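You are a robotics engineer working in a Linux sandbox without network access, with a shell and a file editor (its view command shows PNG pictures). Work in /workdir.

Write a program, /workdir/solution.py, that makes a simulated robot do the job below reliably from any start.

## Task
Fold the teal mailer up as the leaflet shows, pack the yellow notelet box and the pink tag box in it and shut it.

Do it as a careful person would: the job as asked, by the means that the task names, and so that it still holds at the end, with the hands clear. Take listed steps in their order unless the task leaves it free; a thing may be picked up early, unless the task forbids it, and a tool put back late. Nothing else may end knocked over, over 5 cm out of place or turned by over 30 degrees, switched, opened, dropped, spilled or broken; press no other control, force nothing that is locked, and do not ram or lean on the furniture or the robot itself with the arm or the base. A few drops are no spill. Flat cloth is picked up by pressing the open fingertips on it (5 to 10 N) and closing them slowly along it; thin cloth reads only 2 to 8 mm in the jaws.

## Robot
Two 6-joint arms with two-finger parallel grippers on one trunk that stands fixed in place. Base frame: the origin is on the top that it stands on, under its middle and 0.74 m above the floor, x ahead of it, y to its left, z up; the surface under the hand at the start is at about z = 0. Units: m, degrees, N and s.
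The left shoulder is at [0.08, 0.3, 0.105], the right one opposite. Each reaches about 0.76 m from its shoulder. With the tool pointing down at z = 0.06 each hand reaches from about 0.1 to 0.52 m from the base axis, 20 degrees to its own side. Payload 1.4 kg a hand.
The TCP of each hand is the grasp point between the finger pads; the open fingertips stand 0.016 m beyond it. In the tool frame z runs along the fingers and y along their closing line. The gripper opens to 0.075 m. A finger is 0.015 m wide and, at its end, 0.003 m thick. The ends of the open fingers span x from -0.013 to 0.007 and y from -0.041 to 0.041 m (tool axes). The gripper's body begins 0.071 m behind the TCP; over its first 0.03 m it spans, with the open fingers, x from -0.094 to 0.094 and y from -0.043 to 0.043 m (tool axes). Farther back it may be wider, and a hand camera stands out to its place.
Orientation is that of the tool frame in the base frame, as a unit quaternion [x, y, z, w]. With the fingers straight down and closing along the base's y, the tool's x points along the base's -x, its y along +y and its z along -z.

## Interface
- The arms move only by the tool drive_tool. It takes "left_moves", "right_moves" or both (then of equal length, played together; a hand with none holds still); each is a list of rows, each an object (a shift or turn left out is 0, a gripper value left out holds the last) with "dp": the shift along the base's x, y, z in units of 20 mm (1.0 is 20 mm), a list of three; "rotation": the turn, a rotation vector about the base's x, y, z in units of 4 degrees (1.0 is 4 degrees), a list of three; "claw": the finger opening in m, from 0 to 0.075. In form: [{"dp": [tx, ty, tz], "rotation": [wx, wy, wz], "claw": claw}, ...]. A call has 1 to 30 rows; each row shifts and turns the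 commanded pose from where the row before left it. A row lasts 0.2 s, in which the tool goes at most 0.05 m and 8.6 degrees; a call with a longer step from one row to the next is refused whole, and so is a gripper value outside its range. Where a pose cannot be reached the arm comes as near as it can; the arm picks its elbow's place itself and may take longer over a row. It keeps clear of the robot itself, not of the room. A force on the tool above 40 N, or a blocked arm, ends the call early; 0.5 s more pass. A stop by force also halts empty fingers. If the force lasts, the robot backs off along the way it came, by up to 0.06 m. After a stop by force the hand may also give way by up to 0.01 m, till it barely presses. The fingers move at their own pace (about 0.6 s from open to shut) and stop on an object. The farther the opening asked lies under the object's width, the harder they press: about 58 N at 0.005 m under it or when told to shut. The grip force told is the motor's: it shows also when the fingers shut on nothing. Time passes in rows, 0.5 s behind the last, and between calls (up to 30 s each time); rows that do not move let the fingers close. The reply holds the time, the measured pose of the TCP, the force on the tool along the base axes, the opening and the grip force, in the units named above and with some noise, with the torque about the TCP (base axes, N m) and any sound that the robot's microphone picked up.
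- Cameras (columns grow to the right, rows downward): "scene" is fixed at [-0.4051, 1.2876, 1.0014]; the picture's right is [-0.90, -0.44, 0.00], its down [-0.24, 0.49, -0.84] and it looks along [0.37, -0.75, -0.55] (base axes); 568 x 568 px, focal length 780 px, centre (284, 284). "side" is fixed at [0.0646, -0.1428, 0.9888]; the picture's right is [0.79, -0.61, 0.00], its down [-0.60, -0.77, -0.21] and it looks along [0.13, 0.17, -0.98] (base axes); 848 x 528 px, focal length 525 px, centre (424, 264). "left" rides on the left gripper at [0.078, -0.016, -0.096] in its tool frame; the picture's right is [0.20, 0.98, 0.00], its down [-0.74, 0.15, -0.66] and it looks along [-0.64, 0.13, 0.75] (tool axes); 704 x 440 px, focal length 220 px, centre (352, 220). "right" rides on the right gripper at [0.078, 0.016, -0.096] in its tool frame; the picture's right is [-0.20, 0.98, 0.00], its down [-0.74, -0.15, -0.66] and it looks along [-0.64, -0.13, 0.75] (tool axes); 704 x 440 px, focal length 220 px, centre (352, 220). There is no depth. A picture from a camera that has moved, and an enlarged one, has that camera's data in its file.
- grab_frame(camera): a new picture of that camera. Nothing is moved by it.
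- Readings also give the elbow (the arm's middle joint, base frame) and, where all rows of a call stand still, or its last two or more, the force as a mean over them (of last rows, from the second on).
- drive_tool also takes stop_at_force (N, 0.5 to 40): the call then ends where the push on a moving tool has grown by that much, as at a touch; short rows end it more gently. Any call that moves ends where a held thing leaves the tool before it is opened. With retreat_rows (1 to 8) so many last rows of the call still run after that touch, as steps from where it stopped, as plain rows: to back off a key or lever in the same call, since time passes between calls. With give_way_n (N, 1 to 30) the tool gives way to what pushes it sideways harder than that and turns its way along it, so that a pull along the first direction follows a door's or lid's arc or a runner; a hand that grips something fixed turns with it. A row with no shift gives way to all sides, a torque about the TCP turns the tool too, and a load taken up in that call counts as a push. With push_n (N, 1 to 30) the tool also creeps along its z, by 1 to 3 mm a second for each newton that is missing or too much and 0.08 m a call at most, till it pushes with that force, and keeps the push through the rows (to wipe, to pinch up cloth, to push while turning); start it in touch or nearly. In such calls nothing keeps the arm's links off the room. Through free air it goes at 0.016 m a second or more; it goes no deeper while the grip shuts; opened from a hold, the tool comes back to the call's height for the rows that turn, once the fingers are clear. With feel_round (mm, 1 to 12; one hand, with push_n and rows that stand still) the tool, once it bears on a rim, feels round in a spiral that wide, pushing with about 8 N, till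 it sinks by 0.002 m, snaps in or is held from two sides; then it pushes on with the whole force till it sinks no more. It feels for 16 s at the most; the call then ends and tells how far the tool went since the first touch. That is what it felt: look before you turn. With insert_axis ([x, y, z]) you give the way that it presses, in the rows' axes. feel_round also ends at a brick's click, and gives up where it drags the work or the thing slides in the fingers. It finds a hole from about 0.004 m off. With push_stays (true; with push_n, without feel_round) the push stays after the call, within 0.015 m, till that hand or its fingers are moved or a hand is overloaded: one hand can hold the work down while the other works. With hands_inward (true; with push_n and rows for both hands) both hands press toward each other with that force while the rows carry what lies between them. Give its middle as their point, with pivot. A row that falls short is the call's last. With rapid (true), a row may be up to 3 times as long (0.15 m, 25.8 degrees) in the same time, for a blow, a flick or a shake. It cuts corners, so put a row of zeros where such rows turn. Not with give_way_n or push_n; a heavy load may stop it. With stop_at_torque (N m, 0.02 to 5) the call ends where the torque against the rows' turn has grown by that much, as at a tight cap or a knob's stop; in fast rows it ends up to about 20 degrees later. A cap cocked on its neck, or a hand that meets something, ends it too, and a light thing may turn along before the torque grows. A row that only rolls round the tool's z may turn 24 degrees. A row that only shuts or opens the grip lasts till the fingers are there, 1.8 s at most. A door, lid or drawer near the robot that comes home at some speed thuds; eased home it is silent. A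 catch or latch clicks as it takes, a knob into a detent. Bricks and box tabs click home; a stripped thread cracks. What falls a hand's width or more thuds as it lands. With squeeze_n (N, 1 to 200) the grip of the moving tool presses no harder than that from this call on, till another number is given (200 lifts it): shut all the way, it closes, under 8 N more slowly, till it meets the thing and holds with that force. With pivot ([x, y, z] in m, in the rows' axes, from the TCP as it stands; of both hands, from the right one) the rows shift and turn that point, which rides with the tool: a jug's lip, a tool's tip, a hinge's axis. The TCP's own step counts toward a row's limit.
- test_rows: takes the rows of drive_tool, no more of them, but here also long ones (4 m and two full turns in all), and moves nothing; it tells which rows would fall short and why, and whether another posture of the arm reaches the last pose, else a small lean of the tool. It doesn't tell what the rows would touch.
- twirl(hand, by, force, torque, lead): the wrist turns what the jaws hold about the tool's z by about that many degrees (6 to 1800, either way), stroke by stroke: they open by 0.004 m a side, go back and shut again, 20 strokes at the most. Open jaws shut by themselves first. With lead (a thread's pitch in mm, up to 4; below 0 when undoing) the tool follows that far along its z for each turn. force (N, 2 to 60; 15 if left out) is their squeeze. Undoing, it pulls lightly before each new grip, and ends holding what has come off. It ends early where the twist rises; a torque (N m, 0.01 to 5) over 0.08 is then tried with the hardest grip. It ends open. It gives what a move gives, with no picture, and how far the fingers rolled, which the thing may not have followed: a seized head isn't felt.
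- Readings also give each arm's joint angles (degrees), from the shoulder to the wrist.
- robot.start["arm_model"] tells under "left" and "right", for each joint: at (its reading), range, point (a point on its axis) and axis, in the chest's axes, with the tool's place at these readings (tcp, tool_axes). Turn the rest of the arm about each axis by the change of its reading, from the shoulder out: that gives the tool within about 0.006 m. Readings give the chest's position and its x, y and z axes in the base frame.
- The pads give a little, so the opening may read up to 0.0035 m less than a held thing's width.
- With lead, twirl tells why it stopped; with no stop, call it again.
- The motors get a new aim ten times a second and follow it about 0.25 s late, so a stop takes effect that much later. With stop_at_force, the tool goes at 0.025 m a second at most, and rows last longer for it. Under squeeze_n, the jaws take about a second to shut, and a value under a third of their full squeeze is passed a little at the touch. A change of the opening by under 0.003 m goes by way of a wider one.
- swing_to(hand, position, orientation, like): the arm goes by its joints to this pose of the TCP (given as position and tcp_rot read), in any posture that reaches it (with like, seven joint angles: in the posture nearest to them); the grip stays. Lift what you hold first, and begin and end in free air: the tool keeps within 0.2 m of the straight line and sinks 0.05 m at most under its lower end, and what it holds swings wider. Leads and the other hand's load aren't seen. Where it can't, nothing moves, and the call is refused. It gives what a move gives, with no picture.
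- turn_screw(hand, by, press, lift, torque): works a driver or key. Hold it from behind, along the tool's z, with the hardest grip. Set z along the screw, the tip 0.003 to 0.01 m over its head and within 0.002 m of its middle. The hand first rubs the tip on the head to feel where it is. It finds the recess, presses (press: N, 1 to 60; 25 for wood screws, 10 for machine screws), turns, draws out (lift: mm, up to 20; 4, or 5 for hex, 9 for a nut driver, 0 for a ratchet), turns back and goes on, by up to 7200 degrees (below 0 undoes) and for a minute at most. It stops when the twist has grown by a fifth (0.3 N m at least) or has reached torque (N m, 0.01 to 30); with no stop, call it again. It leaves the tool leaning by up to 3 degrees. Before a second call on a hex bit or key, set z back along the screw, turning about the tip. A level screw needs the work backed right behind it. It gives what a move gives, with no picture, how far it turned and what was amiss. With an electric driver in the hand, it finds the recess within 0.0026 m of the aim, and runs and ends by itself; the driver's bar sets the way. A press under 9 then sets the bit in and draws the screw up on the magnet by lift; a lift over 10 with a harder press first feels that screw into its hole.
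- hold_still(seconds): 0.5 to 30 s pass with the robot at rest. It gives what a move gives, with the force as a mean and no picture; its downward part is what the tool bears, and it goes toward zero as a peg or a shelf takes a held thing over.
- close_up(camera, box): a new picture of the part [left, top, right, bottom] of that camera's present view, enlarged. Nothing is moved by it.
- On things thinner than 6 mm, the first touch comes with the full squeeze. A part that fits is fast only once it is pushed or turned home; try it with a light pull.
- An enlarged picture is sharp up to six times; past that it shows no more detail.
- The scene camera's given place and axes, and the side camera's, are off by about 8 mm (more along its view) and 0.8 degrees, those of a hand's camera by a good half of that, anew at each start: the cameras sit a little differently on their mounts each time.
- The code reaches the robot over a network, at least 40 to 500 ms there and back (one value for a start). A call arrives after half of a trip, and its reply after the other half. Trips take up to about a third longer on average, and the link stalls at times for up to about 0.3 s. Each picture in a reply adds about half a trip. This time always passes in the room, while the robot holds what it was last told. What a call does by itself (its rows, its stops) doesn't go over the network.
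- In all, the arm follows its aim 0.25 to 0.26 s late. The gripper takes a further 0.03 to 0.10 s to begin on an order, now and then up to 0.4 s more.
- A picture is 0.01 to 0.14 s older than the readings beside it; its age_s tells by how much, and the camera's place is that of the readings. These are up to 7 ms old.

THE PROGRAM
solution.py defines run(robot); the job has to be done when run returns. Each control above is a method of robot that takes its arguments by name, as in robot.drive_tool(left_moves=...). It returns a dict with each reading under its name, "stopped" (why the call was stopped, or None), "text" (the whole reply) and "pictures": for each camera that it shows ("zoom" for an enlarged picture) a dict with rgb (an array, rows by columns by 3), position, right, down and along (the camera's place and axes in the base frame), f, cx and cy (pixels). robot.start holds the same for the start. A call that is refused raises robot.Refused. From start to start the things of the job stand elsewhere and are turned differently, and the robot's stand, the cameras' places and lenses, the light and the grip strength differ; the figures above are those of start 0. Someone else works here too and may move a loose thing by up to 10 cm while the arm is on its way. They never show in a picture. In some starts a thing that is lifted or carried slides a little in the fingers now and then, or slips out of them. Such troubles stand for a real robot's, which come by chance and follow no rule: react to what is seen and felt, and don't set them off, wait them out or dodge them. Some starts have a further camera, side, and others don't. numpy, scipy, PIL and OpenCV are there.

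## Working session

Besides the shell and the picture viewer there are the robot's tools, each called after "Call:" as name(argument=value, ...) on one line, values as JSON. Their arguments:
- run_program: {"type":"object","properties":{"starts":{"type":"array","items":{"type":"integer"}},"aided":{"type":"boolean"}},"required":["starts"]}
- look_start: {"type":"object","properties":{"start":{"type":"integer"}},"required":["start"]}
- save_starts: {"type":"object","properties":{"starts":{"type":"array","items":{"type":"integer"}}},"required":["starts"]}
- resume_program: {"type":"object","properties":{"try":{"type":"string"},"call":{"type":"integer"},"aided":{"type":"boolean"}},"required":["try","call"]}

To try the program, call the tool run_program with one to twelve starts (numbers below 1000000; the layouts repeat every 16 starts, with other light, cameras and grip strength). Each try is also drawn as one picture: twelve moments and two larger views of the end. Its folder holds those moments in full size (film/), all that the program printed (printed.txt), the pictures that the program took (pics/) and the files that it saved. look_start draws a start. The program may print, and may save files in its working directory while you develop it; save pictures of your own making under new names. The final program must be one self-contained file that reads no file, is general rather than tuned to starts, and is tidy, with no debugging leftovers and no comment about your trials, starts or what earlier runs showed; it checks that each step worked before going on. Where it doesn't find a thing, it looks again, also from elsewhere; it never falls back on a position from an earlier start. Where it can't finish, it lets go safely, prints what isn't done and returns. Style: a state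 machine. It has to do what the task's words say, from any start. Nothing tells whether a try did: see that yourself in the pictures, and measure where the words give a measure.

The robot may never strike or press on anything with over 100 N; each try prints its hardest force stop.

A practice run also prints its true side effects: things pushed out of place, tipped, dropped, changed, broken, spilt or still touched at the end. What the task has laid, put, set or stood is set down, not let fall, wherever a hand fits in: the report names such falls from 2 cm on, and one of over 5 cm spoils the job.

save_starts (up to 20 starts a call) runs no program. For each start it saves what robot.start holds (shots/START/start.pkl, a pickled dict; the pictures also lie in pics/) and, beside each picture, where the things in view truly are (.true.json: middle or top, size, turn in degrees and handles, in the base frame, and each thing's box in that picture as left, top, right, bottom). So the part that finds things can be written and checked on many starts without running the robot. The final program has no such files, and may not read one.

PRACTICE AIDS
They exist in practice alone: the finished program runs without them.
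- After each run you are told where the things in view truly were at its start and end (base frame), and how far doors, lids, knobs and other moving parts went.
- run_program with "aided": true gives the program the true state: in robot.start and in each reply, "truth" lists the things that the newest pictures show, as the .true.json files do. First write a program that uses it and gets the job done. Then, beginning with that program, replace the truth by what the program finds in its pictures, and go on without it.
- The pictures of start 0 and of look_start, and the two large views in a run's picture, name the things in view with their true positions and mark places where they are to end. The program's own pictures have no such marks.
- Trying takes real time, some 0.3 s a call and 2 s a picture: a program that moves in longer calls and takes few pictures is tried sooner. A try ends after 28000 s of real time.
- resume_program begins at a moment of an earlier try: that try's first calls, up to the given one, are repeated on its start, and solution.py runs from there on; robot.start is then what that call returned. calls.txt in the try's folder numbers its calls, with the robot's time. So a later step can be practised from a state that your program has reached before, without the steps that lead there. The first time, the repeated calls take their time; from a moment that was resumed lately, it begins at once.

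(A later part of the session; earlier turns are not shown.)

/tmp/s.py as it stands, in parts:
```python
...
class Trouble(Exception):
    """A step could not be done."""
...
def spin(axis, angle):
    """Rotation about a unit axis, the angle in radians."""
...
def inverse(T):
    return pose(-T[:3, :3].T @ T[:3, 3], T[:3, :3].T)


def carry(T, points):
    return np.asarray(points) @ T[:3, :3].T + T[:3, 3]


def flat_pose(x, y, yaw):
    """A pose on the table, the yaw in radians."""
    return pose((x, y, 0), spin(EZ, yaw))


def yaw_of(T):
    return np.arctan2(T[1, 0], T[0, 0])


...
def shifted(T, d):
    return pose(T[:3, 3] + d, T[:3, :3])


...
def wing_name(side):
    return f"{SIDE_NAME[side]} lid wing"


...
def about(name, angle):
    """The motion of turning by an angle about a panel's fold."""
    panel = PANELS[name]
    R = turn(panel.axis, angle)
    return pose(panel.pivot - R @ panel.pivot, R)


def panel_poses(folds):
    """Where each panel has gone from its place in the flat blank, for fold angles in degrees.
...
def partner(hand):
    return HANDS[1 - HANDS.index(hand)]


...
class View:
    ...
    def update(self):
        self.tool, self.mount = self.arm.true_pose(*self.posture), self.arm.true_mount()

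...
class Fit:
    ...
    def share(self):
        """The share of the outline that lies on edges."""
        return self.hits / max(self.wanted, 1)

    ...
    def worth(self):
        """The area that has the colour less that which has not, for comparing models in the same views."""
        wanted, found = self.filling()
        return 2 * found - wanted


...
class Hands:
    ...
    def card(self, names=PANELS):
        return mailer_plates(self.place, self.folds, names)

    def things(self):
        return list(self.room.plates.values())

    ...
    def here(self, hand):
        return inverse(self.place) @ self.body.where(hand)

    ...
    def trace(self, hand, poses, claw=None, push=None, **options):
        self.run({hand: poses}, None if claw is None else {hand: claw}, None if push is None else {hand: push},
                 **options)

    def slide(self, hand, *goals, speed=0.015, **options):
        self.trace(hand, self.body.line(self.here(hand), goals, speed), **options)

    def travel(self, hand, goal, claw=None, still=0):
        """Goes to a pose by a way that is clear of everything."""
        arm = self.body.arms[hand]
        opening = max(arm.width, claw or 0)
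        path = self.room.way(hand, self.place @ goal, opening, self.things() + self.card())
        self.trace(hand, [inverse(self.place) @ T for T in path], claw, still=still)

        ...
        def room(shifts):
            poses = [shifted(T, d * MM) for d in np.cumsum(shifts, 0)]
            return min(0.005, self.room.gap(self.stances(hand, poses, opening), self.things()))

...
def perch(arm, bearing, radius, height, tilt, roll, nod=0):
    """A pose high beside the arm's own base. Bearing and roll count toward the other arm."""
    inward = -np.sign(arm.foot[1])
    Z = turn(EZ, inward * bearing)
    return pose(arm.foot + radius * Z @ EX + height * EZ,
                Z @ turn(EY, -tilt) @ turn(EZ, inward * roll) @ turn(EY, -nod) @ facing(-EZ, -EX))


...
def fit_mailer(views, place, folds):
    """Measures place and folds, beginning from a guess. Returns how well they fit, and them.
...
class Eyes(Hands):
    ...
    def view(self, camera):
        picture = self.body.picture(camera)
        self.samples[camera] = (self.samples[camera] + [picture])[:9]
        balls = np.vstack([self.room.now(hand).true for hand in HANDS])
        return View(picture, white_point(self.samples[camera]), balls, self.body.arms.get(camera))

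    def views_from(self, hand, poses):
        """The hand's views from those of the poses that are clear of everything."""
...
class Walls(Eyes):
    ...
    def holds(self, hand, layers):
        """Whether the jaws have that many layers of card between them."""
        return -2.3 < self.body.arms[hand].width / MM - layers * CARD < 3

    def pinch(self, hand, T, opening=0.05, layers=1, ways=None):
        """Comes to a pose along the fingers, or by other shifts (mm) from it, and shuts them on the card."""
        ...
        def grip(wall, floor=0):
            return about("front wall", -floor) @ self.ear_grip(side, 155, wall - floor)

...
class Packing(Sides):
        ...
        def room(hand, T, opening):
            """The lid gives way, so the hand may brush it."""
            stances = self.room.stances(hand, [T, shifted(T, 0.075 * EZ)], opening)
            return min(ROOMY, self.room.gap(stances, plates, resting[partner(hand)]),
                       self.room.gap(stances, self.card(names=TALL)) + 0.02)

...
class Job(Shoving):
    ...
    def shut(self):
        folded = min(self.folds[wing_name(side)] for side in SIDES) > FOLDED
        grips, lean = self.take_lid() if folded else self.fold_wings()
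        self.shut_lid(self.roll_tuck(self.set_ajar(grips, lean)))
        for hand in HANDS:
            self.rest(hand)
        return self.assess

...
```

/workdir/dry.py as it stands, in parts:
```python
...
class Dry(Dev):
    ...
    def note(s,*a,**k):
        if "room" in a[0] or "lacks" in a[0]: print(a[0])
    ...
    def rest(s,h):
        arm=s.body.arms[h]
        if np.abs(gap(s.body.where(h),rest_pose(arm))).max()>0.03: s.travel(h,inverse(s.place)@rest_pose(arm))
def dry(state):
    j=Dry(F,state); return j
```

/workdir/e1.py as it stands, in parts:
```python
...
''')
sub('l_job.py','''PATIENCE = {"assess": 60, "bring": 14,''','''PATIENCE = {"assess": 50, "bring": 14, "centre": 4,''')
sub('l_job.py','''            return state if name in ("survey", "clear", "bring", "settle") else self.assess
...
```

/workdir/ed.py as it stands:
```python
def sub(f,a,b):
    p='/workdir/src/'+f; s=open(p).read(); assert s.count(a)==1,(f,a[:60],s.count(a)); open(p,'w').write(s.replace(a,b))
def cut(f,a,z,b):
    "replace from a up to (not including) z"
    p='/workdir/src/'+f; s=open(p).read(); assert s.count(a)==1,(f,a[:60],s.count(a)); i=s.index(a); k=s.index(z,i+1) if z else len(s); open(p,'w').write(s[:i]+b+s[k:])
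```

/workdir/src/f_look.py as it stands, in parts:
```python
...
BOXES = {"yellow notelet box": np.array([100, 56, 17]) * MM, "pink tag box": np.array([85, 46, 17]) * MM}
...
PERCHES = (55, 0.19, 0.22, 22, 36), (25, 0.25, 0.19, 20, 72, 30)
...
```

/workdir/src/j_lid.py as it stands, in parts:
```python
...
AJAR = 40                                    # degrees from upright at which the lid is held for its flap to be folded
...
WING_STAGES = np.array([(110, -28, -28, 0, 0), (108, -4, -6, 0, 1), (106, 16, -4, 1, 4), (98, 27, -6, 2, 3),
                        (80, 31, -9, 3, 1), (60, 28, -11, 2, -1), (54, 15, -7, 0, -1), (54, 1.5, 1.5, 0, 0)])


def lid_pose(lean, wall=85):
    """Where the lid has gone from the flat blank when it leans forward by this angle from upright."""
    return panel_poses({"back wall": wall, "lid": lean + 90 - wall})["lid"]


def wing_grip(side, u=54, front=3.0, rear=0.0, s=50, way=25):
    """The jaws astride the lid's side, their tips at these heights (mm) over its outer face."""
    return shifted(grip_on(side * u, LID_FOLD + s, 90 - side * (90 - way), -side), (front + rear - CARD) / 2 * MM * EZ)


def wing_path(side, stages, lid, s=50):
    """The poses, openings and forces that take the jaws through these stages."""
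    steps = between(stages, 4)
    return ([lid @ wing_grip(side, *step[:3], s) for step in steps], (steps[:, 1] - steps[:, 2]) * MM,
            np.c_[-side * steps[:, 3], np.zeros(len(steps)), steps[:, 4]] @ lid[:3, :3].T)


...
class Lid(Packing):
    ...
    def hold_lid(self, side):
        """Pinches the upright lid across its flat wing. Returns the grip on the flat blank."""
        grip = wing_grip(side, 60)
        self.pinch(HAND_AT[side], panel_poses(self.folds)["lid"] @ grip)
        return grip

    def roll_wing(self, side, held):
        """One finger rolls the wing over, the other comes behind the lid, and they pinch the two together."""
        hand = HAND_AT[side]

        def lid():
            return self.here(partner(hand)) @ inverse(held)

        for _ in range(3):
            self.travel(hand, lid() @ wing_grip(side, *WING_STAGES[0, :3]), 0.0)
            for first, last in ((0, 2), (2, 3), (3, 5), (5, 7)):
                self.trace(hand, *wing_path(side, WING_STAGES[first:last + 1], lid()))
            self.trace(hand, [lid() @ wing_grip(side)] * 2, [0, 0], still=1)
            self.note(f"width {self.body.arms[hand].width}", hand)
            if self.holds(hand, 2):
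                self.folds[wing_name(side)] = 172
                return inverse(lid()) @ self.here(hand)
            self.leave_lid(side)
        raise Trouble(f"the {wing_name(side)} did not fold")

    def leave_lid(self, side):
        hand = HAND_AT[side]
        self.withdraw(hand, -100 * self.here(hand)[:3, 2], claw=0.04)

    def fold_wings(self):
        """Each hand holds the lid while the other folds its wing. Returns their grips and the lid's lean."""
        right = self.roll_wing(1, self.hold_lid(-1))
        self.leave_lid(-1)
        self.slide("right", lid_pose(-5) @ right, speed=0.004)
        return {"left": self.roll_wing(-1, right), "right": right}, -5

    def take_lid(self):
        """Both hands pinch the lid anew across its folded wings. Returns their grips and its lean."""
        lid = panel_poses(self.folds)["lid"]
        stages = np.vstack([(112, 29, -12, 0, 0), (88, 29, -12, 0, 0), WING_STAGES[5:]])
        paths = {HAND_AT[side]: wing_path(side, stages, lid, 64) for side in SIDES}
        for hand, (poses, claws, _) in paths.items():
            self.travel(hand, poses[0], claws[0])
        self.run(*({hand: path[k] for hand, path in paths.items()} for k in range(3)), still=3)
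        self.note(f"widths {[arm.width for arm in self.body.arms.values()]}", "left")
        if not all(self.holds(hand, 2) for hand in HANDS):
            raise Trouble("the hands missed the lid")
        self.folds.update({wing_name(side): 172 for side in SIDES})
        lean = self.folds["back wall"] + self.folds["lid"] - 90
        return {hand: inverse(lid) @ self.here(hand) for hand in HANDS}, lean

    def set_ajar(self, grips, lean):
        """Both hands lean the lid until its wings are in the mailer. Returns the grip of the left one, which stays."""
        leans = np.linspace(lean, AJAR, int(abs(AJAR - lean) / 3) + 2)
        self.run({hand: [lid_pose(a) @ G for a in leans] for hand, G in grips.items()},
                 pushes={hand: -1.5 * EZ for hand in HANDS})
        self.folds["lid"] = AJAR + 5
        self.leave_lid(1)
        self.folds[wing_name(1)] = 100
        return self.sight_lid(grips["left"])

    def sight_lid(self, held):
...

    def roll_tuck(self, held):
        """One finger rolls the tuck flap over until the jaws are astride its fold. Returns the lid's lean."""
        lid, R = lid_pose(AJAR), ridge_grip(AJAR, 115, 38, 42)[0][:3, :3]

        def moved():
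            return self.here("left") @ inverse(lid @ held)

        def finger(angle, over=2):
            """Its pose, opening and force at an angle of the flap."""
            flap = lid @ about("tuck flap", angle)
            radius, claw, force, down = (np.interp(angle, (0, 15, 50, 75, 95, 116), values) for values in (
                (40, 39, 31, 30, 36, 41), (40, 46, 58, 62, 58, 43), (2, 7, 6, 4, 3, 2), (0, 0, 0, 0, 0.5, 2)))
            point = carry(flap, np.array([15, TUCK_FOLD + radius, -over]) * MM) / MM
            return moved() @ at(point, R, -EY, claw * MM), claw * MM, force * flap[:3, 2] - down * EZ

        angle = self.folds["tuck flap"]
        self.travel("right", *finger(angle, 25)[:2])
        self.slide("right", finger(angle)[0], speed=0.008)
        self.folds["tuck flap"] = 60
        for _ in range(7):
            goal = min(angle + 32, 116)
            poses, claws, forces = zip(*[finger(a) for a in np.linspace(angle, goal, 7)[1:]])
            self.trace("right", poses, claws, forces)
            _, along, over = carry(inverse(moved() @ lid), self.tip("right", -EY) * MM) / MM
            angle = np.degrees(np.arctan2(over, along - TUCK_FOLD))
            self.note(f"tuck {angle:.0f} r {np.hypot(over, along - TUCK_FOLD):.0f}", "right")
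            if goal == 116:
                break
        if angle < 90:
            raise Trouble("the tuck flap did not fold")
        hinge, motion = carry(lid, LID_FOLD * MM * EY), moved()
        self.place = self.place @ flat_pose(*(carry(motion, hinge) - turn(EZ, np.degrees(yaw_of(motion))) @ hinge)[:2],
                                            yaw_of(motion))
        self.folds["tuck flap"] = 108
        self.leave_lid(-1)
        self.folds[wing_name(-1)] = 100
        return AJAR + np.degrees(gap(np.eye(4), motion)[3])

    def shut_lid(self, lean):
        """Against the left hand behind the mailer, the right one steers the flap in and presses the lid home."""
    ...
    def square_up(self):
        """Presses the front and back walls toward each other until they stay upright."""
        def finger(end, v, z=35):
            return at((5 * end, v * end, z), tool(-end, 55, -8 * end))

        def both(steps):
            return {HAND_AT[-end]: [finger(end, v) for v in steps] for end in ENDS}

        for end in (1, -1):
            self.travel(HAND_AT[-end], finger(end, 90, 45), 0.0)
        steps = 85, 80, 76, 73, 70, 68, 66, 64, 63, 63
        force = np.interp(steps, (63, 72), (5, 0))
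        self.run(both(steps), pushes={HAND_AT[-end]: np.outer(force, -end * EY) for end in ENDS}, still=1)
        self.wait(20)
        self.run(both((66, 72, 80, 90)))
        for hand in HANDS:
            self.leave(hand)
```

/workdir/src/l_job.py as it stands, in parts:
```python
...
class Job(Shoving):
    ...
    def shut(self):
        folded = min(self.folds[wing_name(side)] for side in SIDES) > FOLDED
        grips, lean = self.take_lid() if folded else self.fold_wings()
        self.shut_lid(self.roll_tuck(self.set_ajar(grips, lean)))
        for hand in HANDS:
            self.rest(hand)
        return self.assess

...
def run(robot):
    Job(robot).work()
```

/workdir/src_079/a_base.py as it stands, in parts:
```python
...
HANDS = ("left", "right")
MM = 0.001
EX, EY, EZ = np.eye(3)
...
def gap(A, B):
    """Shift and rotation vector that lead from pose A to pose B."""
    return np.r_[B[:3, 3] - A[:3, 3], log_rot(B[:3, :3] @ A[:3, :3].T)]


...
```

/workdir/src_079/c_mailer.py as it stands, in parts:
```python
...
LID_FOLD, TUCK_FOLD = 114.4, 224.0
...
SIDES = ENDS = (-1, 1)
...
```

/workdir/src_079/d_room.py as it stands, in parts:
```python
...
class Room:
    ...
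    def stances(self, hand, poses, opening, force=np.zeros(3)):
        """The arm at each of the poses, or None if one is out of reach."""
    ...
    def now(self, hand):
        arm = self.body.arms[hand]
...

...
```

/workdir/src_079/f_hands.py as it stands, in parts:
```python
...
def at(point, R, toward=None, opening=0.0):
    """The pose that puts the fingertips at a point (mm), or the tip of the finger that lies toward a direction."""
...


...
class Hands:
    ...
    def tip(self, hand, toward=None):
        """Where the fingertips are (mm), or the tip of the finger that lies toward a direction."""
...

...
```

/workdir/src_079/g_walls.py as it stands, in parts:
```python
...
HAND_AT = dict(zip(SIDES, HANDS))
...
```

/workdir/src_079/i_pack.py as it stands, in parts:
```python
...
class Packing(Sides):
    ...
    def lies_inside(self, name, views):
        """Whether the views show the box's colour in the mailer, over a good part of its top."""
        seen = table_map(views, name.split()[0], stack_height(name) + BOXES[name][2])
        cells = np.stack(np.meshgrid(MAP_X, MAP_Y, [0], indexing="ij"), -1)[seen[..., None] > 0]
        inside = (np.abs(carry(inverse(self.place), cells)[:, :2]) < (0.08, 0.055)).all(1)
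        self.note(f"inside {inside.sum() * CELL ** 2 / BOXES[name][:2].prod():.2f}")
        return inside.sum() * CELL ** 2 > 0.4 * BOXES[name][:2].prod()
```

View /workdir/t2.png

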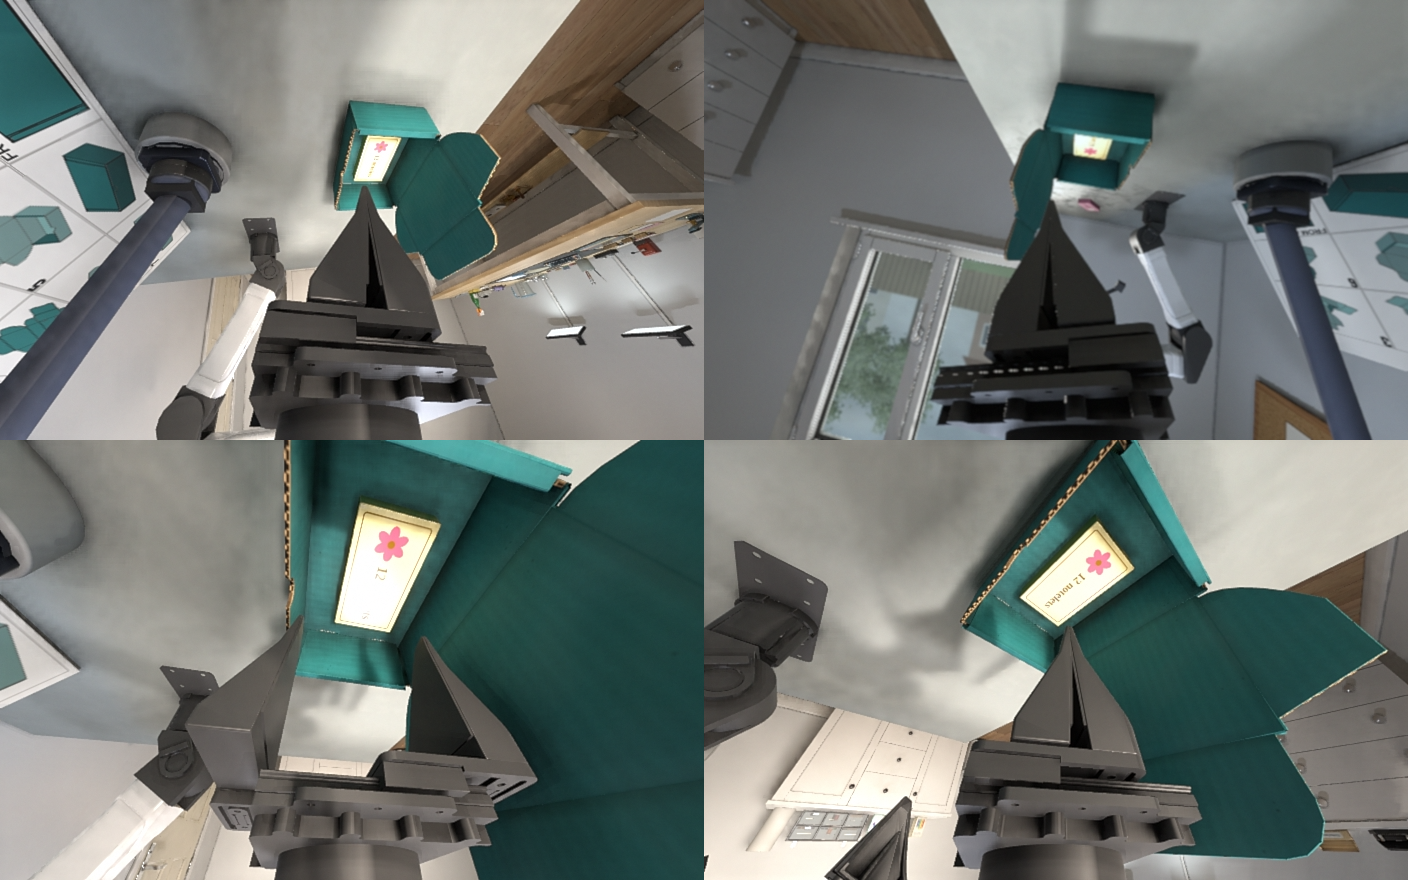

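```bash
cd /workdir && cp -r src src_083 && cat > p84.py <<'EOF'
from ed import *
f='j_lid.py'
sub('i_pack.py','''"""Whether the views show the box's colour in the mailer, over a good part of its top."""''','''"""Whether the views show the box's colour in the mailer. Bright light bleaches much of its top."""''')
sub('i_pack.py','> 0.4 * BOXES[name][:2].prod()','> 0.18 * BOXES[name][:2].prod()')
sub(f,'''(54, 1.5, 1.5, 0, 0)])
''','''(54, 1.5, 1.5, 0, 0)])
# The same for a wing that already stands off the lid by more than RAISED degrees.
RAISED_STAGES = np.vstack([(125, 29, -12, 0, 0), (88, 29, -12, 0, 0), WING_STAGES[5:]])
RAISED = 38
''')
cut(f,'    def roll_wing(','    def leave_lid(','''    def follow_lid(self, lid, motion):
        """Where the mailer is if it has gone along with this motion of its lid."""
        hinge, yaw = carry(lid, LID_FOLD * MM * EY), yaw_of(motion)
        return self.place @ flat_pose(*(carry(motion, hinge) - spin(EZ, yaw) @ hinge)[:2], yaw)

    def sight_lid(self, side, held, wings):
        """Measures the mailer, the lid held by one hand and the wing on the free side. Returns the true grip."""
        hand, holder, wing = HAND_AT[side], HAND_AT[-side], wing_name(side)
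        views = self.views_from(hand, [perch(self.body.arms[hand], *numbers) for numbers in PERCHES[::-1]])
        views.append(self.view(holder))
        lid = panel_poses(self.folds)["lid"]
        places = self.place, self.follow_lid(lid, self.here(holder) @ inverse(lid @ held))
        fit, place, folds = max((fit_mailer(views, guess, {**self.folds, wing: angle})
                                 for guess in places for angle in wings), key=lambda f: f[0].worth())
        self.note(f"sight {fit.hits}/{fit.wanted} {[round(folds[k]) for k in ('back wall', 'lid', 'tuck flap', wing)]}")
        if fit.hits < 80 or fit.share() < 0.65:
            return held
        self.note(f"was {np.round(gap(self.here(holder) @ inverse(held), inverse(self.place) @ place @ panel_poses(folds)['lid']) * np.repeat((1000, 57), 3))}")
        self.place = place
        self.folds.update({name: folds[name] for name in ("back wall", "lid", "tuck flap", wing)})
        return inverse(panel_poses(folds)["lid"]) @ self.here(holder)

    def roll_wing(self, side, held):
        """One finger rolls the wing over, the other comes behind the lid, and they pinch the two together.

        Returns the grips of both hands.
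        """
        hand, wing = HAND_AT[side], wing_name(side)

        def lid():
            return self.here(partner(hand)) @ inverse(held)

        for _ in range(4):
            stages = WING_STAGES * (1, 1, 1, 1, np.interp(self.folds[wing], (10, RAISED), (1, 0.4)))
            parts = [RAISED_STAGES] if self.folds[wing] > RAISED else [stages[:3], stages[2:4], stages[3:6], stages[5:]]
            start, claw = wing_grip(side, *parts[0][0, :3]), (parts[0][0, 1] - parts[0][0, 2]) * MM
            self.travel(hand, lid() @ shifted(start, side * 0.025 * EX - 0.012 * (claw == 0) * EZ), claw)
            self.slide(hand, lid() @ start, speed=0.01)
            self.folds[wing] = 100
            for part in parts:
                self.trace(hand, *wing_path(side, part, lid()))
            self.trace(hand, [lid() @ wing_grip(side)] * 2, [0, 0], still=1)
            self.note(f"width {self.body.arms[hand].width}", hand)
            if self.holds(hand, 2):
                self.folds[wing] = 172
                return {hand: inverse(lid()) @ self.here(hand), partner(hand): held}
            self.leave_lid(side)
            held = self.sight_lid(side, held, (0, 50, 100))
        raise Trouble(f"the {wing} did not fold")

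''')
cut(f,'    def fold_wings(','    def take_lid(','''    def fold_wings(self):
        """Each hand holds the lid while the other folds its wing, the flatter wing last. Returns their grips."""
        side = -1 if self.folds[wing_name(-1)] > max(RAISED, self.folds[wing_name(1)]) else 1
        held = self.roll_wing(side, self.hold_lid(-side))[HAND_AT[side]]
        self.leave_lid(-side)
        self.slide(HAND_AT[side], lid_pose(-5) @ held, speed=0.004)
        self.folds.update({"back wall": 85, "lid": 0})
        return self.roll_wing(-side, self.sight_lid(-side, held, [self.folds[wing_name(-side)]]))

''')
cut(f,'    def take_lid(','    def roll_tuck(','''    def take_lid(self):
        """Both hands pinch the lid anew across its raised wings. Returns their grips."""
        lid = panel_poses(self.folds)["lid"]
        paths = {HAND_AT[side]: wing_path(side, RAISED_STAGES, lid, 64) for side in SIDES}
        for hand, (poses, claws, _) in paths.items():
            self.travel(hand, poses[0], claws[0])
        self.run(*({hand: path[k] for hand, path in paths.items()} for k in range(3)), still=3)
        self.note(f"widths {[arm.width for arm in self.body.arms.values()]}", "left")
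        if not all(self.holds(hand, 2) for hand in HANDS):
            raise Trouble("the hands missed the lid")
        self.folds.update({wing_name(side): 172 for side in SIDES})
        return {hand: inverse(lid) @ self.here(hand) for hand in HANDS}

    def set_ajar(self, grips):
        """Both hands lean the lid until its wings are in the mailer. The left one stays; returns its grip."""
        lean = self.folds["back wall"] + self.folds["lid"] - 90
        leans = np.linspace(lean, AJAR, int(abs(AJAR - lean) / 3) + 2)
        self.run({hand: [lid_pose(a) @ G for a in leans] for hand, G in grips.items()},
                 pushes={hand: -1.5 * EZ for hand in HANDS})
        self.folds.update({"back wall": 85, "lid": AJAR + 5})
        self.leave_lid(1)
        self.folds[wing_name(1)] = 100
        return self.sight_lid(1, grips["left"], [100])

''')
cut(f,'''        def finger(angle, over=2):''','''        self.folds["tuck flap"] = 108''','''        def finger(angle, over=2):
            """Its pose, opening and force at an angle of the flap. It stays far out until the flap gives."""
            flap = lid @ about("tuck flap", angle)
            knots = np.add((0, 15, 50, 75, 95, 116), np.clip(first, 0, 35) * np.array([1, 1, 0.4, 0.1, 0, 0]))
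            radius, claw, force, down = (np.interp(angle, knots, values) for values in (
                (40, 39, 31, 30, 36, 41), (40, 46, 58, 62, 58, 43), (2, 7, 6, 4, 3, 2), (0, 0, 0, 0, 0.5, 2)))
            point = carry(flap, np.array([15, TUCK_FOLD + radius, -over]) * MM) / MM
            return moved() @ at(point, R, -EY, claw * MM), claw * MM, force * flap[:3, 2] - down * EZ

        angle = first = self.folds["tuck flap"]
        self.travel("right", *finger(angle, 25)[:2])
        self.slide("right", finger(angle)[0], speed=0.008)
        self.folds["tuck flap"] = 60
        for _ in range(8):
            before, goal = angle, min(angle + 32, 116)
            poses, claws, forces = zip(*[finger(a) for a in np.linspace(angle, goal, 7)[1:]])
            self.trace("right", poses, claws, forces)
            _, along, over = carry(inverse(moved() @ lid), self.tip("right", -EY) * MM) / MM
            angle = np.degrees(np.arctan2(over, along - TUCK_FOLD))
            self.note(f"tuck {angle:.0f} r {np.hypot(over, along - TUCK_FOLD):.0f}", "right")
            if goal == 116:
                break
            if angle < before + 6 and np.hypot(over, along - TUCK_FOLD) < 24:
                angle = first = np.clip(angle - 15, 0, 35)
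                self.slide("right", shifted(self.here("right"), 0.02 * EZ), finger(angle, 20)[0], finger(angle)[0],
                           speed=0.008)
        if angle < 90:
            raise Trouble("the tuck flap did not fold")
        motion = moved()
        self.place = self.follow_lid(lid, motion)
''')
cut('l_job.py','''        folded = min(self.folds[wing_name(side)]''','''        for hand in HANDS:
            self.rest(hand)
        return self.assess

    def finish''','''        raised = min(self.folds[wing_name(side)] for side in SIDES) > RAISED
        self.shut_lid(self.roll_tuck(self.set_ajar(self.take_lid() if raised else self.fold_wings())))
''')
EOF
cat ed.py; python p84.py && grep -n "def pinch" -A22 src/*.py | cut -d- -f3- ; sed -n '/== shut/,$p' runs/083_start109/printed.txt | cut -c1-90 | head -60; head -30 runs/083_start106/printed.txt | cut -c1-150; cat dry.py
```

```text
def sub(f,a,b):
    p='/workdir/src/'+f; s=open(p).read(); assert s.count(a)==1,(f,a[:60],s.count(a)); open(p,'w').write(s.replace(a,b))
def cut(f,a,z,b):
    "replace from a up to (not including) z"
    p='/workdir/src/'+f; s=open(p).read(); assert s.count(a)==1,(f,a[:60],s.count(a)); i=s.index(a); k=s.index(z,i+1) if z else len(s); open(p,'w').write(s[:i]+b+s[k:])
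src/g_walls.py:127:    def pinch(self, hand, T, opening=0.05, layers=1, ways=None):
        """Comes to a pose along the fingers, or by other shifts (mm) from it, and shuts them on the card."""
        first, *others = [shifted(T, way * MM) for way in np.array(ways or [-60 * T[:3, 2]])]
        self.travel(hand, first, opening)
        self.slide(hand, *others, T, still=1)
        self.trace(hand, [T] * 5, np.linspace(0.8 * opening, 0, 5), still=2)
        self.note(f"grip {self.body.arms[hand].width}", hand)
        if not self.holds(hand, layers):
            raise Trouble(f"the {hand} hand missed the card")
        self.body.arms[hand].needs = 0.0007

    def let_go(self, hand, opening=0.04):
        self.leave(hand, -60 * self.here(hand)[:3, 2], claw=opening)

    def drag(self, hand, G, goal):
        """Takes the mailer to a place by the grip G."""
        places = self.body.line(self.place, [goal], 0.01, 3)
        self.trace(hand, [inverse(self.place) @ place @ G for place in places], still=1)
        self.place = goal

    def raise_walls(self, hand, side):
        """By the back ear, raises the back wall and tips the floor up against the held front wall."""
        def grip(wall, floor=0):
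== shut
1480s grip 0.0019 t-60,67,103
1494s width 0.0042 t53,64,99
1509s width 0.0 t-48,71,99
1523s width 0.0052 t-53,59,99
1534s sight 678/879 [84, 45, 3]
1534s sighted
1540s tuck 41 r 42 t20,-24,148
1543s tuck 70 r 42 t19,-14,127
1544s tuck 95 r 38 t17,-1,115
1546s tuck 115 r 34 t15,7,111
1557s backed t22,84,41
1561s entered t12,-24,73
1566s pressed t16,-21,69
1607s fit 452/540 [-208, -216, 33, 112, -8, 0, -6, 4, -6, 5, -6, 113, 15, 112, 112]
1607s LOOK fw87 bw85 l58 tf30 lfe90 lbe90 llw104 low90 lwt87 liw92 rfe90 rbe90 rlw103 row9
1607s at 283,3,-83
== shut
1631s widths [0.005, 0.0048] t-55,14,98
1640s sight 733/975 [83, 49, 19]
1640s sighted
1646s tuck 13 r 13 t13,5,152
1648s tuck 16 r 18 t14,-4,154
1651s tuck 16 r 17 t12,-3,153
1653s tuck 16 r 22 t11,-8,156
1654s tuck 17 r 19 t12,-6,154
1656s tuck 17 r 20 t12,-7,154
1659s tuck 13 r 19 t12,-6,155
shut: the tuck flap did not fold
1688s fit 494/621 [-6, -7, -79, -7, -8, -80, -6, -8]
1688s LOOK fw88 bw85 l58 tf38 lfe90 lbe90 llw107 low90 lwt87 liw92 rfe90 rbe90 rlw100 row9
1688s at 301,-22,-96
== shut
1706s widths [0.005, 0.0045] t-56,15,95
1715s sight 688/889 [83, 49, 22]
1715s sighted
1722s tuck 55 r 30 t20,-14,138
1724s tuck 79 r 31 t20,-7,125
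1725s tuck 99 r 29 t15,1,113
1727s tuck 113 r 30 t11,8,105
1736s backed t17,78,33
1740s entered t28,-24,61
1745s pressed t27,-23,63
1786s fit 584/686 [-9, -8, -8, -10, -7]
1786s LOOK fw85 bw86 l92 tf80 lfe90 lbe90 llw106 low90 lwt87 liw92 rfe90 rbe90 rlw107 row9
1786s at 319,-19,-81
== finish
1849s fit 625/771 []
1849s LOOK fw90 bw93 l88 tf87 lfe90 lbe90 llw118 low90 lwt87 liw92 rfe90 rbe90 rlw117 row9
1849s at 316,-21,-74
The mailer is folded, packed and shut.
== survey
53s found
278s goal 0.180 table [[0.0, -0.4], [0.83, 0.41]] ['leaflet', 'prop', 'yellow notelet box', 'pink tag box']
== clear
278s room to nudge right to [0.185, -0.175]
clear: the yellow notelet box is out of reach
== clear
== bring
427s room for 5 shoves, leaving 0.08
427s room left pin [120. -30.] tip [-78. 246.] by -15 (20, 0)
471s set t-83,241,1
475s pushed -13 t-9,286,-0
477s pushed -16 t3,291,-0
481s shoved t124,-34,42
506s fit 450/467 []
506s LOOK 
506s at 441,-238,-11
== bring
506s room for 5 shoves, leaving 0.03
506s room right pin [-120.   30.] tip [-142.  -82.] by 30 (35, 90)
548s set t-156,-80,-1
551s pushed 26 t-90,-79,-2
552s pushed 29 t-85,-77,-1
557s shoved t-106,29,40
582s fit 482/500 []
582s LOOK 
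582s at 464,-188,14
== bring
582s room for 4 shoves, leaving 0.09
582s room right pin [110.  85.] tip [-165.  -58.] by -20 (35, 90)
"dry run: kinematics only, prints tight gaps"
from off import *
import inspect
class F: start={'truth':[],'clock':0}
class Dry(Dev):
    LIM=0.010
    def run(s,paths,claws=None,pushes=None,still=0,leeway=0,point=TIP_POINT):
        who='/'.join(f.function for f in inspect.stack()[1:5] if f.function not in ('trace','<module>','slide'))
        for h,path in paths.items():
            arm=s.body.arms[h]; q=arm.q; worst={}
            for k,T in enumerate(path):
                q,miss=arm.reach(s.place@T,q)
                if miss>1e-3: print('   UNREACH',who,h,k); raise Trouble('reach')
                if claws and h in claws: c=np.atleast_1d(claws[h]); arm.claw=arm.width=float(c[min(k,len(c)-1)])
                f=np.zeros(3)
                if pushes and h in pushes: p=np.atleast_2d(pushes[h]); f=s.place[:3,:3]@p[min(k,len(p)-1)]
                S=Stance(arm,q,arm.width,f); o=s.room.now(partner(h))
                d=dict(slack=S.slack*2e-3,table=(S.true[FINGERS:,2]-S.true[FINGERS:,3]).min(),post=min(post_gap(b) for b in (S.true,S.told)),
                  base=min(base_gap(b[:HAND],arm.foot*m) for b in (S.true,S.told) for m in (1,np.array([1,-1,1]))),upper=ball_gap(S.told[:HAND],S.told[UPPER_ARM])-.003,arm=S.gap_to(o)-.003)
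                d['WALL']=wall_gap(S.true,arm)
                for n,p in s.room.plates.items(): d[n]=plate_gap(S.true,*p)
                for n,p in zip(PANELS,s.card()): 
                    d['P:'+n]=plate_gap(S.true[FINGERS:],*p)+.004
                    if s.fingers or 'travel' in who: d['f:'+n]=plate_gap(S.true[:FINGERS],*p)+.006
                for n,v in d.items():
                    if v<s.LIM and v<worst.get(n,(9,))[0]: worst[n]=(v,k)
            arm.q=q; arm.aim=q+arm.torques(q,f)/STIFFNESS
            if worst: print('  ',who,h,len(path),' '.join(f'{n}={v*1000:.0f}@{k}' for n,(v,k) in worst.items()))
    fingers=False
    def wait(s,t): pass
    def note(s,*a,**k):
        if "room" in a[0] or "lacks" in a[0]: print(a[0])
    def look(s,*a,**k): pass
    def snap(s,*a,**k): pass
    def keep(s,*a,**k): pass
    def rest(s,h):
        arm=s.body.arms[h]
        if np.abs(gap(s.body.where(h),rest_pose(arm))).max()>0.03: s.travel(h,inverse(s.place)@rest_pose(arm))
def dry(state):
    j=Dry(F,state); return j
```

```bash
cd /workdir && cat > p85.py <<'EOF'
from ed import *
sub('j_lid.py','''        self.pinch(HAND_AT[side], panel_poses(self.folds)["lid"] @ grip)
''','''        try:
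            self.pinch(HAND_AT[side], panel_poses(self.folds)["lid"] @ grip)
        except Trouble:
            self.folds[wing_name(side)] = 100                    # the next look asks whether the wing stands off
            raise
''')
EOF
python p85.py; cat > d13.py <<'EOF'
from dry import *
for wl,wr in ((0,0),(60,0),(0,100),(45,100)):
    print('=====',wl,wr)
    j=dry('079_start44/shut1.pkl'); j.LIM=0.004; j.holds=lambda *a:True
    j.folds[wing_name(-1)]=wl; j.folds[wing_name(1)]=wr
    def sl(side,held,wings,j=j):
        hand=HAND_AT[side]; n=0
        for numbers in PERCHES[::-1]:
            T=perch(j.body.arms[hand],*numbers)
            if j.room.gap(j.room.stances(hand,[T],0),j.things()+j.card(),[j.room.now(partner(hand))])>0.008:
                j.travel(hand,inverse(j.place)@T,0.0); n+=1
        print('  sight views',hand,n)
        return held
    j.sight_lid=sl
    try: j.shut()
    except Trouble as t: print('TROUBLE',t)
EOF
time python d13.py 2>&1 | cut -c1-170; cat > d14.py <<'EOF'
import json,glob
from PIL import Image
print(sorted(glob.glob('runs/083_start106/film/*'))[:3])
EOF
python d14.py; ls shots | tr '\n' ' '; grep -n "ROOMY\b" src/d_room.py src/a_base.py src/b_arm.py| head -3; sed -n '/== fill/,$p' runs/083_start106/printed.txt | cut -c1-120 | head -20
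```

```text
===== 0 0
  sight views left 2
  sight views right 2
   shut_lid/shut right 16 P:tuck flap=4@15
   shut_lid/shut right 12 P:lid=-5@11 P:tuck flap=-6@11 P:right lid wing=2@11
   withdraw/shut_lid/shut right 6 P:lid=-5@0 P:tuck flap=-6@0 P:right lid wing=2@0
===== 60 0
  sight views right 2
  sight views right 2
   shut_lid/shut right 16 P:tuck flap=4@15
   shut_lid/shut right 12 P:lid=-5@11 P:tuck flap=-6@11 P:right lid wing=2@11
   withdraw/shut_lid/shut right 6 P:lid=-5@0 P:tuck flap=-6@0 P:right lid wing=2@0
===== 0 100
  sight views left 2
  sight views right 2
   shut_lid/shut right 16 P:tuck flap=4@15
   shut_lid/shut right 12 P:lid=-5@11 P:tuck flap=-6@11 P:right lid wing=2@11
   withdraw/shut_lid/shut right 6 P:lid=-5@0 P:tuck flap=-6@0 P:right lid wing=2@0
===== 45 100
  sight views right 2
   shut_lid/shut right 16 P:tuck flap=4@15
   shut_lid/shut right 12 P:lid=-5@11 P:tuck flap=-6@11 P:right lid wing=2@11
   withdraw/shut_lid/shut right 6 P:lid=-5@0 P:tuck flap=-6@0 P:right lid wing=2@0
['runs/083_start106/film/00_0s.png', 'runs/083_start106/film/01_36s.png', 'runs/083_start106/film/02_90s.png']
0 1 10 11 12 13 14 15 2 3 4 5 6 7 8 9 == fill
1605s box seen True off [ 18. -26.   4.]
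1608s box seen True off [238. -93.  36.]
fill: the yellow notelet box is out of reach
1695s fit 503/657 []
1695s LOOK fw88 bw84 lfe90 lbe90 low90 lwt87 liw92 rfe90 rbe90 row90 rwt87 riw92
1695s at 251,-2,-86
== fill
fill: the yellow notelet box is out of reach
1716s fit 512/664 []
1716s LOOK fw88 bw84 lfe90 lbe90 low90 lwt87 liw92 rfe90 rbe90 row90 rwt87 riw92
1716s at 250,-2,-86
== fill
fill: the yellow notelet box is out of reach
1737s fit 495/666 []
1737s LOOK fw88 bw84 lfe90 lbe90 low90 lwt87 liw92 rfe90 rbe90 row90 rwt87 riw92
1737s at 250,-3,-86
== fill
fill: the yellow notelet box is out of reach
1757s fit 494/656 []
real	0m9.564s
user	0m9.324s
sys	0m0.149s
```

```bash
cd /workdir && cat src/d_room.py | sed -n 1,150p; ls runs/083_start106 runs/083_start106/film; ls runs/*start10/ runs/*start26/ runs/*start42/ runs/*start58/ 2>/dev/null | head -40
```

```text
# ---------------------------------------------------------------- clearance

FINGER_BALLS = np.array([(-1, 1, 12, 5), (-4, 3, -8, 8), (-18, 3, -6, 5), (-4, 7, -32, 9), (-22, 7, -26, 9),
                         (-39, 7, -28, 7), (-6, 11, -57, 12), (-32, 11, -55, 12), (-58, 11, -52, 11),
                         (-85, 11, -63, 11)]) * MM
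PALM_BALLS = np.array([(x, y, -81, 13) for x in (-86, -59, -32, -6) for y in (-30, 0, 30)] +
                      [(-44, 0, z, 31) for z in (-115, -145)] + [(5, 0, -114, 10), (42, 0, -110, 14)]) * MM
FINGERS = 2 * len(FINGER_BALLS)
HAND = FINGERS + len(PALM_BALLS) + 1
UPPER_ARM = slice(HAND, HAND + 6)
LINK_RADIUS = 0.046
WRIST_BALLS = np.array([(37, 9, 33), (0, -2, 32), (-30, -16, 25)]) * MM
POST_FOOT, POST_TOP = np.array([-0.007, -0.002, 0.098]), np.array([-0.147, 0, 0.5])
POST_DRUMS = (0.063, 0.054), (0.041, 0.098)  # radius and height
POLE_RADIUS = 0.032
ARM_DRUM, ARM_PLATE = (0.04, 0.166), (0.05, 0.117, 0.045)
SILL = 0.055, 0.2, (0.2, 0.24)                # how far one may stand out from a side wall, from which x on, and its heights
UNREACHABLE = -1.0
DETOURS = (0, 0, 40), (-20, 130, 0), (0, 0, 90), (-40, 0, 15), (-60, 0, 60), (0, 0, 150)   # mm ahead, outward and up


def hull(arm, q, opening, camera=0.026):
    """Balls (x, y, z, radius) that fill fingers, palm, camera, links and what is carried."""
    T, P, A = arm.chain(q)
    finger = FINGER_BALLS + (0, opening / 2, 0, 0)
    hand = np.vstack([finger, finger * (1, -1, 1, 1), PALM_BALLS, np.r_[arm.mount[:3, 3], camera]])
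    hand[:, :3] = carry(T, hand[:, :3])
    links = np.vstack([np.linspace(P[1], P[2], 6), np.linspace(P[2], P[3], 7), (P[3] + P[4]) / 2])
    wrist = P[4] + WRIST_BALLS[:, :2] @ [A[4], unit(P[3] - P[4] - 0.04 * A[4])]
    return np.vstack([hand, np.c_[links, np.full(len(links), LINK_RADIUS)], np.c_[wrist, WRIST_BALLS[:, 2]],
                      np.c_[carry(T, arm.load[:, :3]), arm.load[:, 3]]])


def ball_gap(a, b):
    return (np.linalg.norm(a[:, None, :3] - b[None, :, :3], axis=2) - a[:, None, 3] - b[None, :, 3]).min()


def drum_gap(balls, foot, radius, height):
    aside = np.linalg.norm(balls[:, :2] - foot[:2], axis=1) - radius
    return (np.hypot(np.maximum(aside, 0), np.maximum(balls[:, 2] - height, 0)) - balls[:, 3]).min()


def post_gap(balls):
    pole = POST_TOP - POST_FOOT
    d = balls[:, :3] - POST_FOOT
    d -= np.clip(d @ pole / (pole @ pole), 0, 2)[:, None] * pole
    return min([(np.linalg.norm(d, axis=1) - POLE_RADIUS - balls[:, 3]).min()] +
               [drum_gap(balls, POST_FOOT, *drum) for drum in POST_DRUMS])


def base_gap(balls, foot):
    d = np.maximum(np.abs(balls[:, :3] - foot) - ARM_PLATE, 0)
    return min((np.linalg.norm(d, axis=1) - balls[:, 3]).min(), drum_gap(balls, foot, *ARM_DRUM))


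def wall_gap(balls, arm):
    """Gap to the nearest side wall that the room can have beside an arm, and to a window sill on it."""
    aside = arm.elbow_room - balls[:, 1] * np.sign(arm.foot[1])
    depth, begin, (low, high) = SILL
    d = np.c_[begin - balls[:, 0], aside - depth, np.maximum(low - balls[:, 2], balls[:, 2] - high)]
    return (np.minimum(aside, np.linalg.norm(np.maximum(d, 0), axis=1)) - balls[:, 3]).min()


def within(points, corners):
    """Which points of a plane lie in a polygon."""
    sides = np.roll(corners, -1, 0) - corners
    d = points[:, None, :2] - corners
    level = (d[..., 1] < 0) != (d[..., 1] < sides[:, 1])
    return (level & (d[..., 0] < d[..., 1] * sides[:, 0] / (sides[:, 1] + 1e-15))).sum(1) % 2 == 1


def plate_gaps(balls, T, corners, thickness):
    """Each ball's gap to a plate whose underside has these corners in the plane z = 0 of the pose T."""
    X = carry(inverse(T), balls[:, :3])
    sides = np.roll(corners, -1, 0) - corners
    d = X[:, None, :2] - corners
    along = np.clip((d * sides).sum(2) / ((sides * sides).sum(1) + 1e-12), 0, 1)
    aside = np.linalg.norm(d - along[..., None] * sides, axis=2).min(1)
    over = np.maximum(np.abs(X[:, 2] - thickness / 2) - thickness / 2, 0)
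    return np.hypot(np.where(within(X, corners), 0, aside), over) - balls[:, 3]


def plate_gap(balls, *plate):
    return plate_gaps(balls, *plate).min()


def rectangle(length, width):
    return np.array([(1, 1), (-1, 1), (-1, -1), (1, -1)]) * (length / 2, width / 2)


class Stance:
    """An arm at one pose: the space it truly fills, and that which the robot's own guard reckons with."""

    def __init__(self, arm, q, opening, force=np.zeros(3)):
        told = q + arm.torques(q, force) / STIFFNESS
        self.arm, self.q = arm, q
        self.true = hull(arm, q + arm.bend(q, 0), opening, 0.016) + np.r_[arm.error[BASE], 0]
        self.told = hull(arm, told, opening)
        self.slack = min(arm.slack(q), arm.slack(told))

    def own_gap(self):
        """The least gap to table, side wall, post, the arms' bases and the joints' ends (a degree for 3 mm)."""
        foot = self.arm.foot
        gaps = [3 * MM * (self.slack - 1), (self.true[FINGERS:, 2] - self.true[FINGERS:, 3]).min(),
                wall_gap(self.true, self.arm)]
        for balls in (self.true, self.told):
            gaps += [post_gap(balls), base_gap(balls[:HAND], foot), base_gap(balls[:HAND], foot * (1, -1, 1))]
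        gaps.append(ball_gap(self.told[:HAND], self.told[UPPER_ARM]) - 0.003)
        return min(gaps)

    def gap_to(self, other):
        return min(ball_gap(self.true, other.true), ball_gap(self.told, other.told))


class Room:
    """Knows what stands where, and finds free ways for the hands."""

    def __init__(self, body):
        self.body = body
        self.plates = {}                     # name: (pose, corners, thickness)
        self.table = None                    # the least and the greatest x and y that it is known to reach

    def on_table(self, points, margin=0.0):
        return ((self.table[0] + margin <= points[..., :2]) & (points[..., :2] <= self.table[1] - margin)).all(-1)

    def widen(self, points):
        """Notes that the room reaches as far as these points."""
        for arm in self.body.arms.values():
            arm.elbow_room = max(arm.elbow_room, (np.array(points)[:, 1] * np.sign(arm.foot[1])).max())

    def stances(self, hand, poses, opening, force=np.zeros(3)):
        """The arm at each of the poses, or None if one is out of reach."""
        arm, q, found = self.body.arms[hand], None, []
        for T in poses:
            q, miss = arm.reach(T, q)
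            if miss > 1e-3:
                return None
            found.append(Stance(arm, q, opening, force))
        return found

    def now(self, hand):
        arm = self.body.arms[hand]
        stance = Stance(arm, arm.q, arm.width)
        stance.told = hull(arm, arm.aim, arm.width)
        return stance

    def gaps(self, stances, plates=(), others=()):
        """Each stance's least gap to the robot, to the plates and to the other arm's stances."""
runs/083_start106:
calls.txt
film
film.png
pics
printed.txt
solution.py

runs/083_start106/film:
00_0s.png
01_36s.png
02_90s.png
03_185s.png
04_268s.png
05_371s.png
06_568s.png
07_798s.png
08_1051s.png
09_1300s.png
10_1522s.png
11_1778s.png
runs/069_start26/:
calls.txt
film
film.png
pics
printed.txt
rec001.pkl
rec002.pkl
rec003.pkl
rec004.pkl
rec005.pkl
rec006.pkl
rec007.pkl
rec008.pkl
solution.py
```

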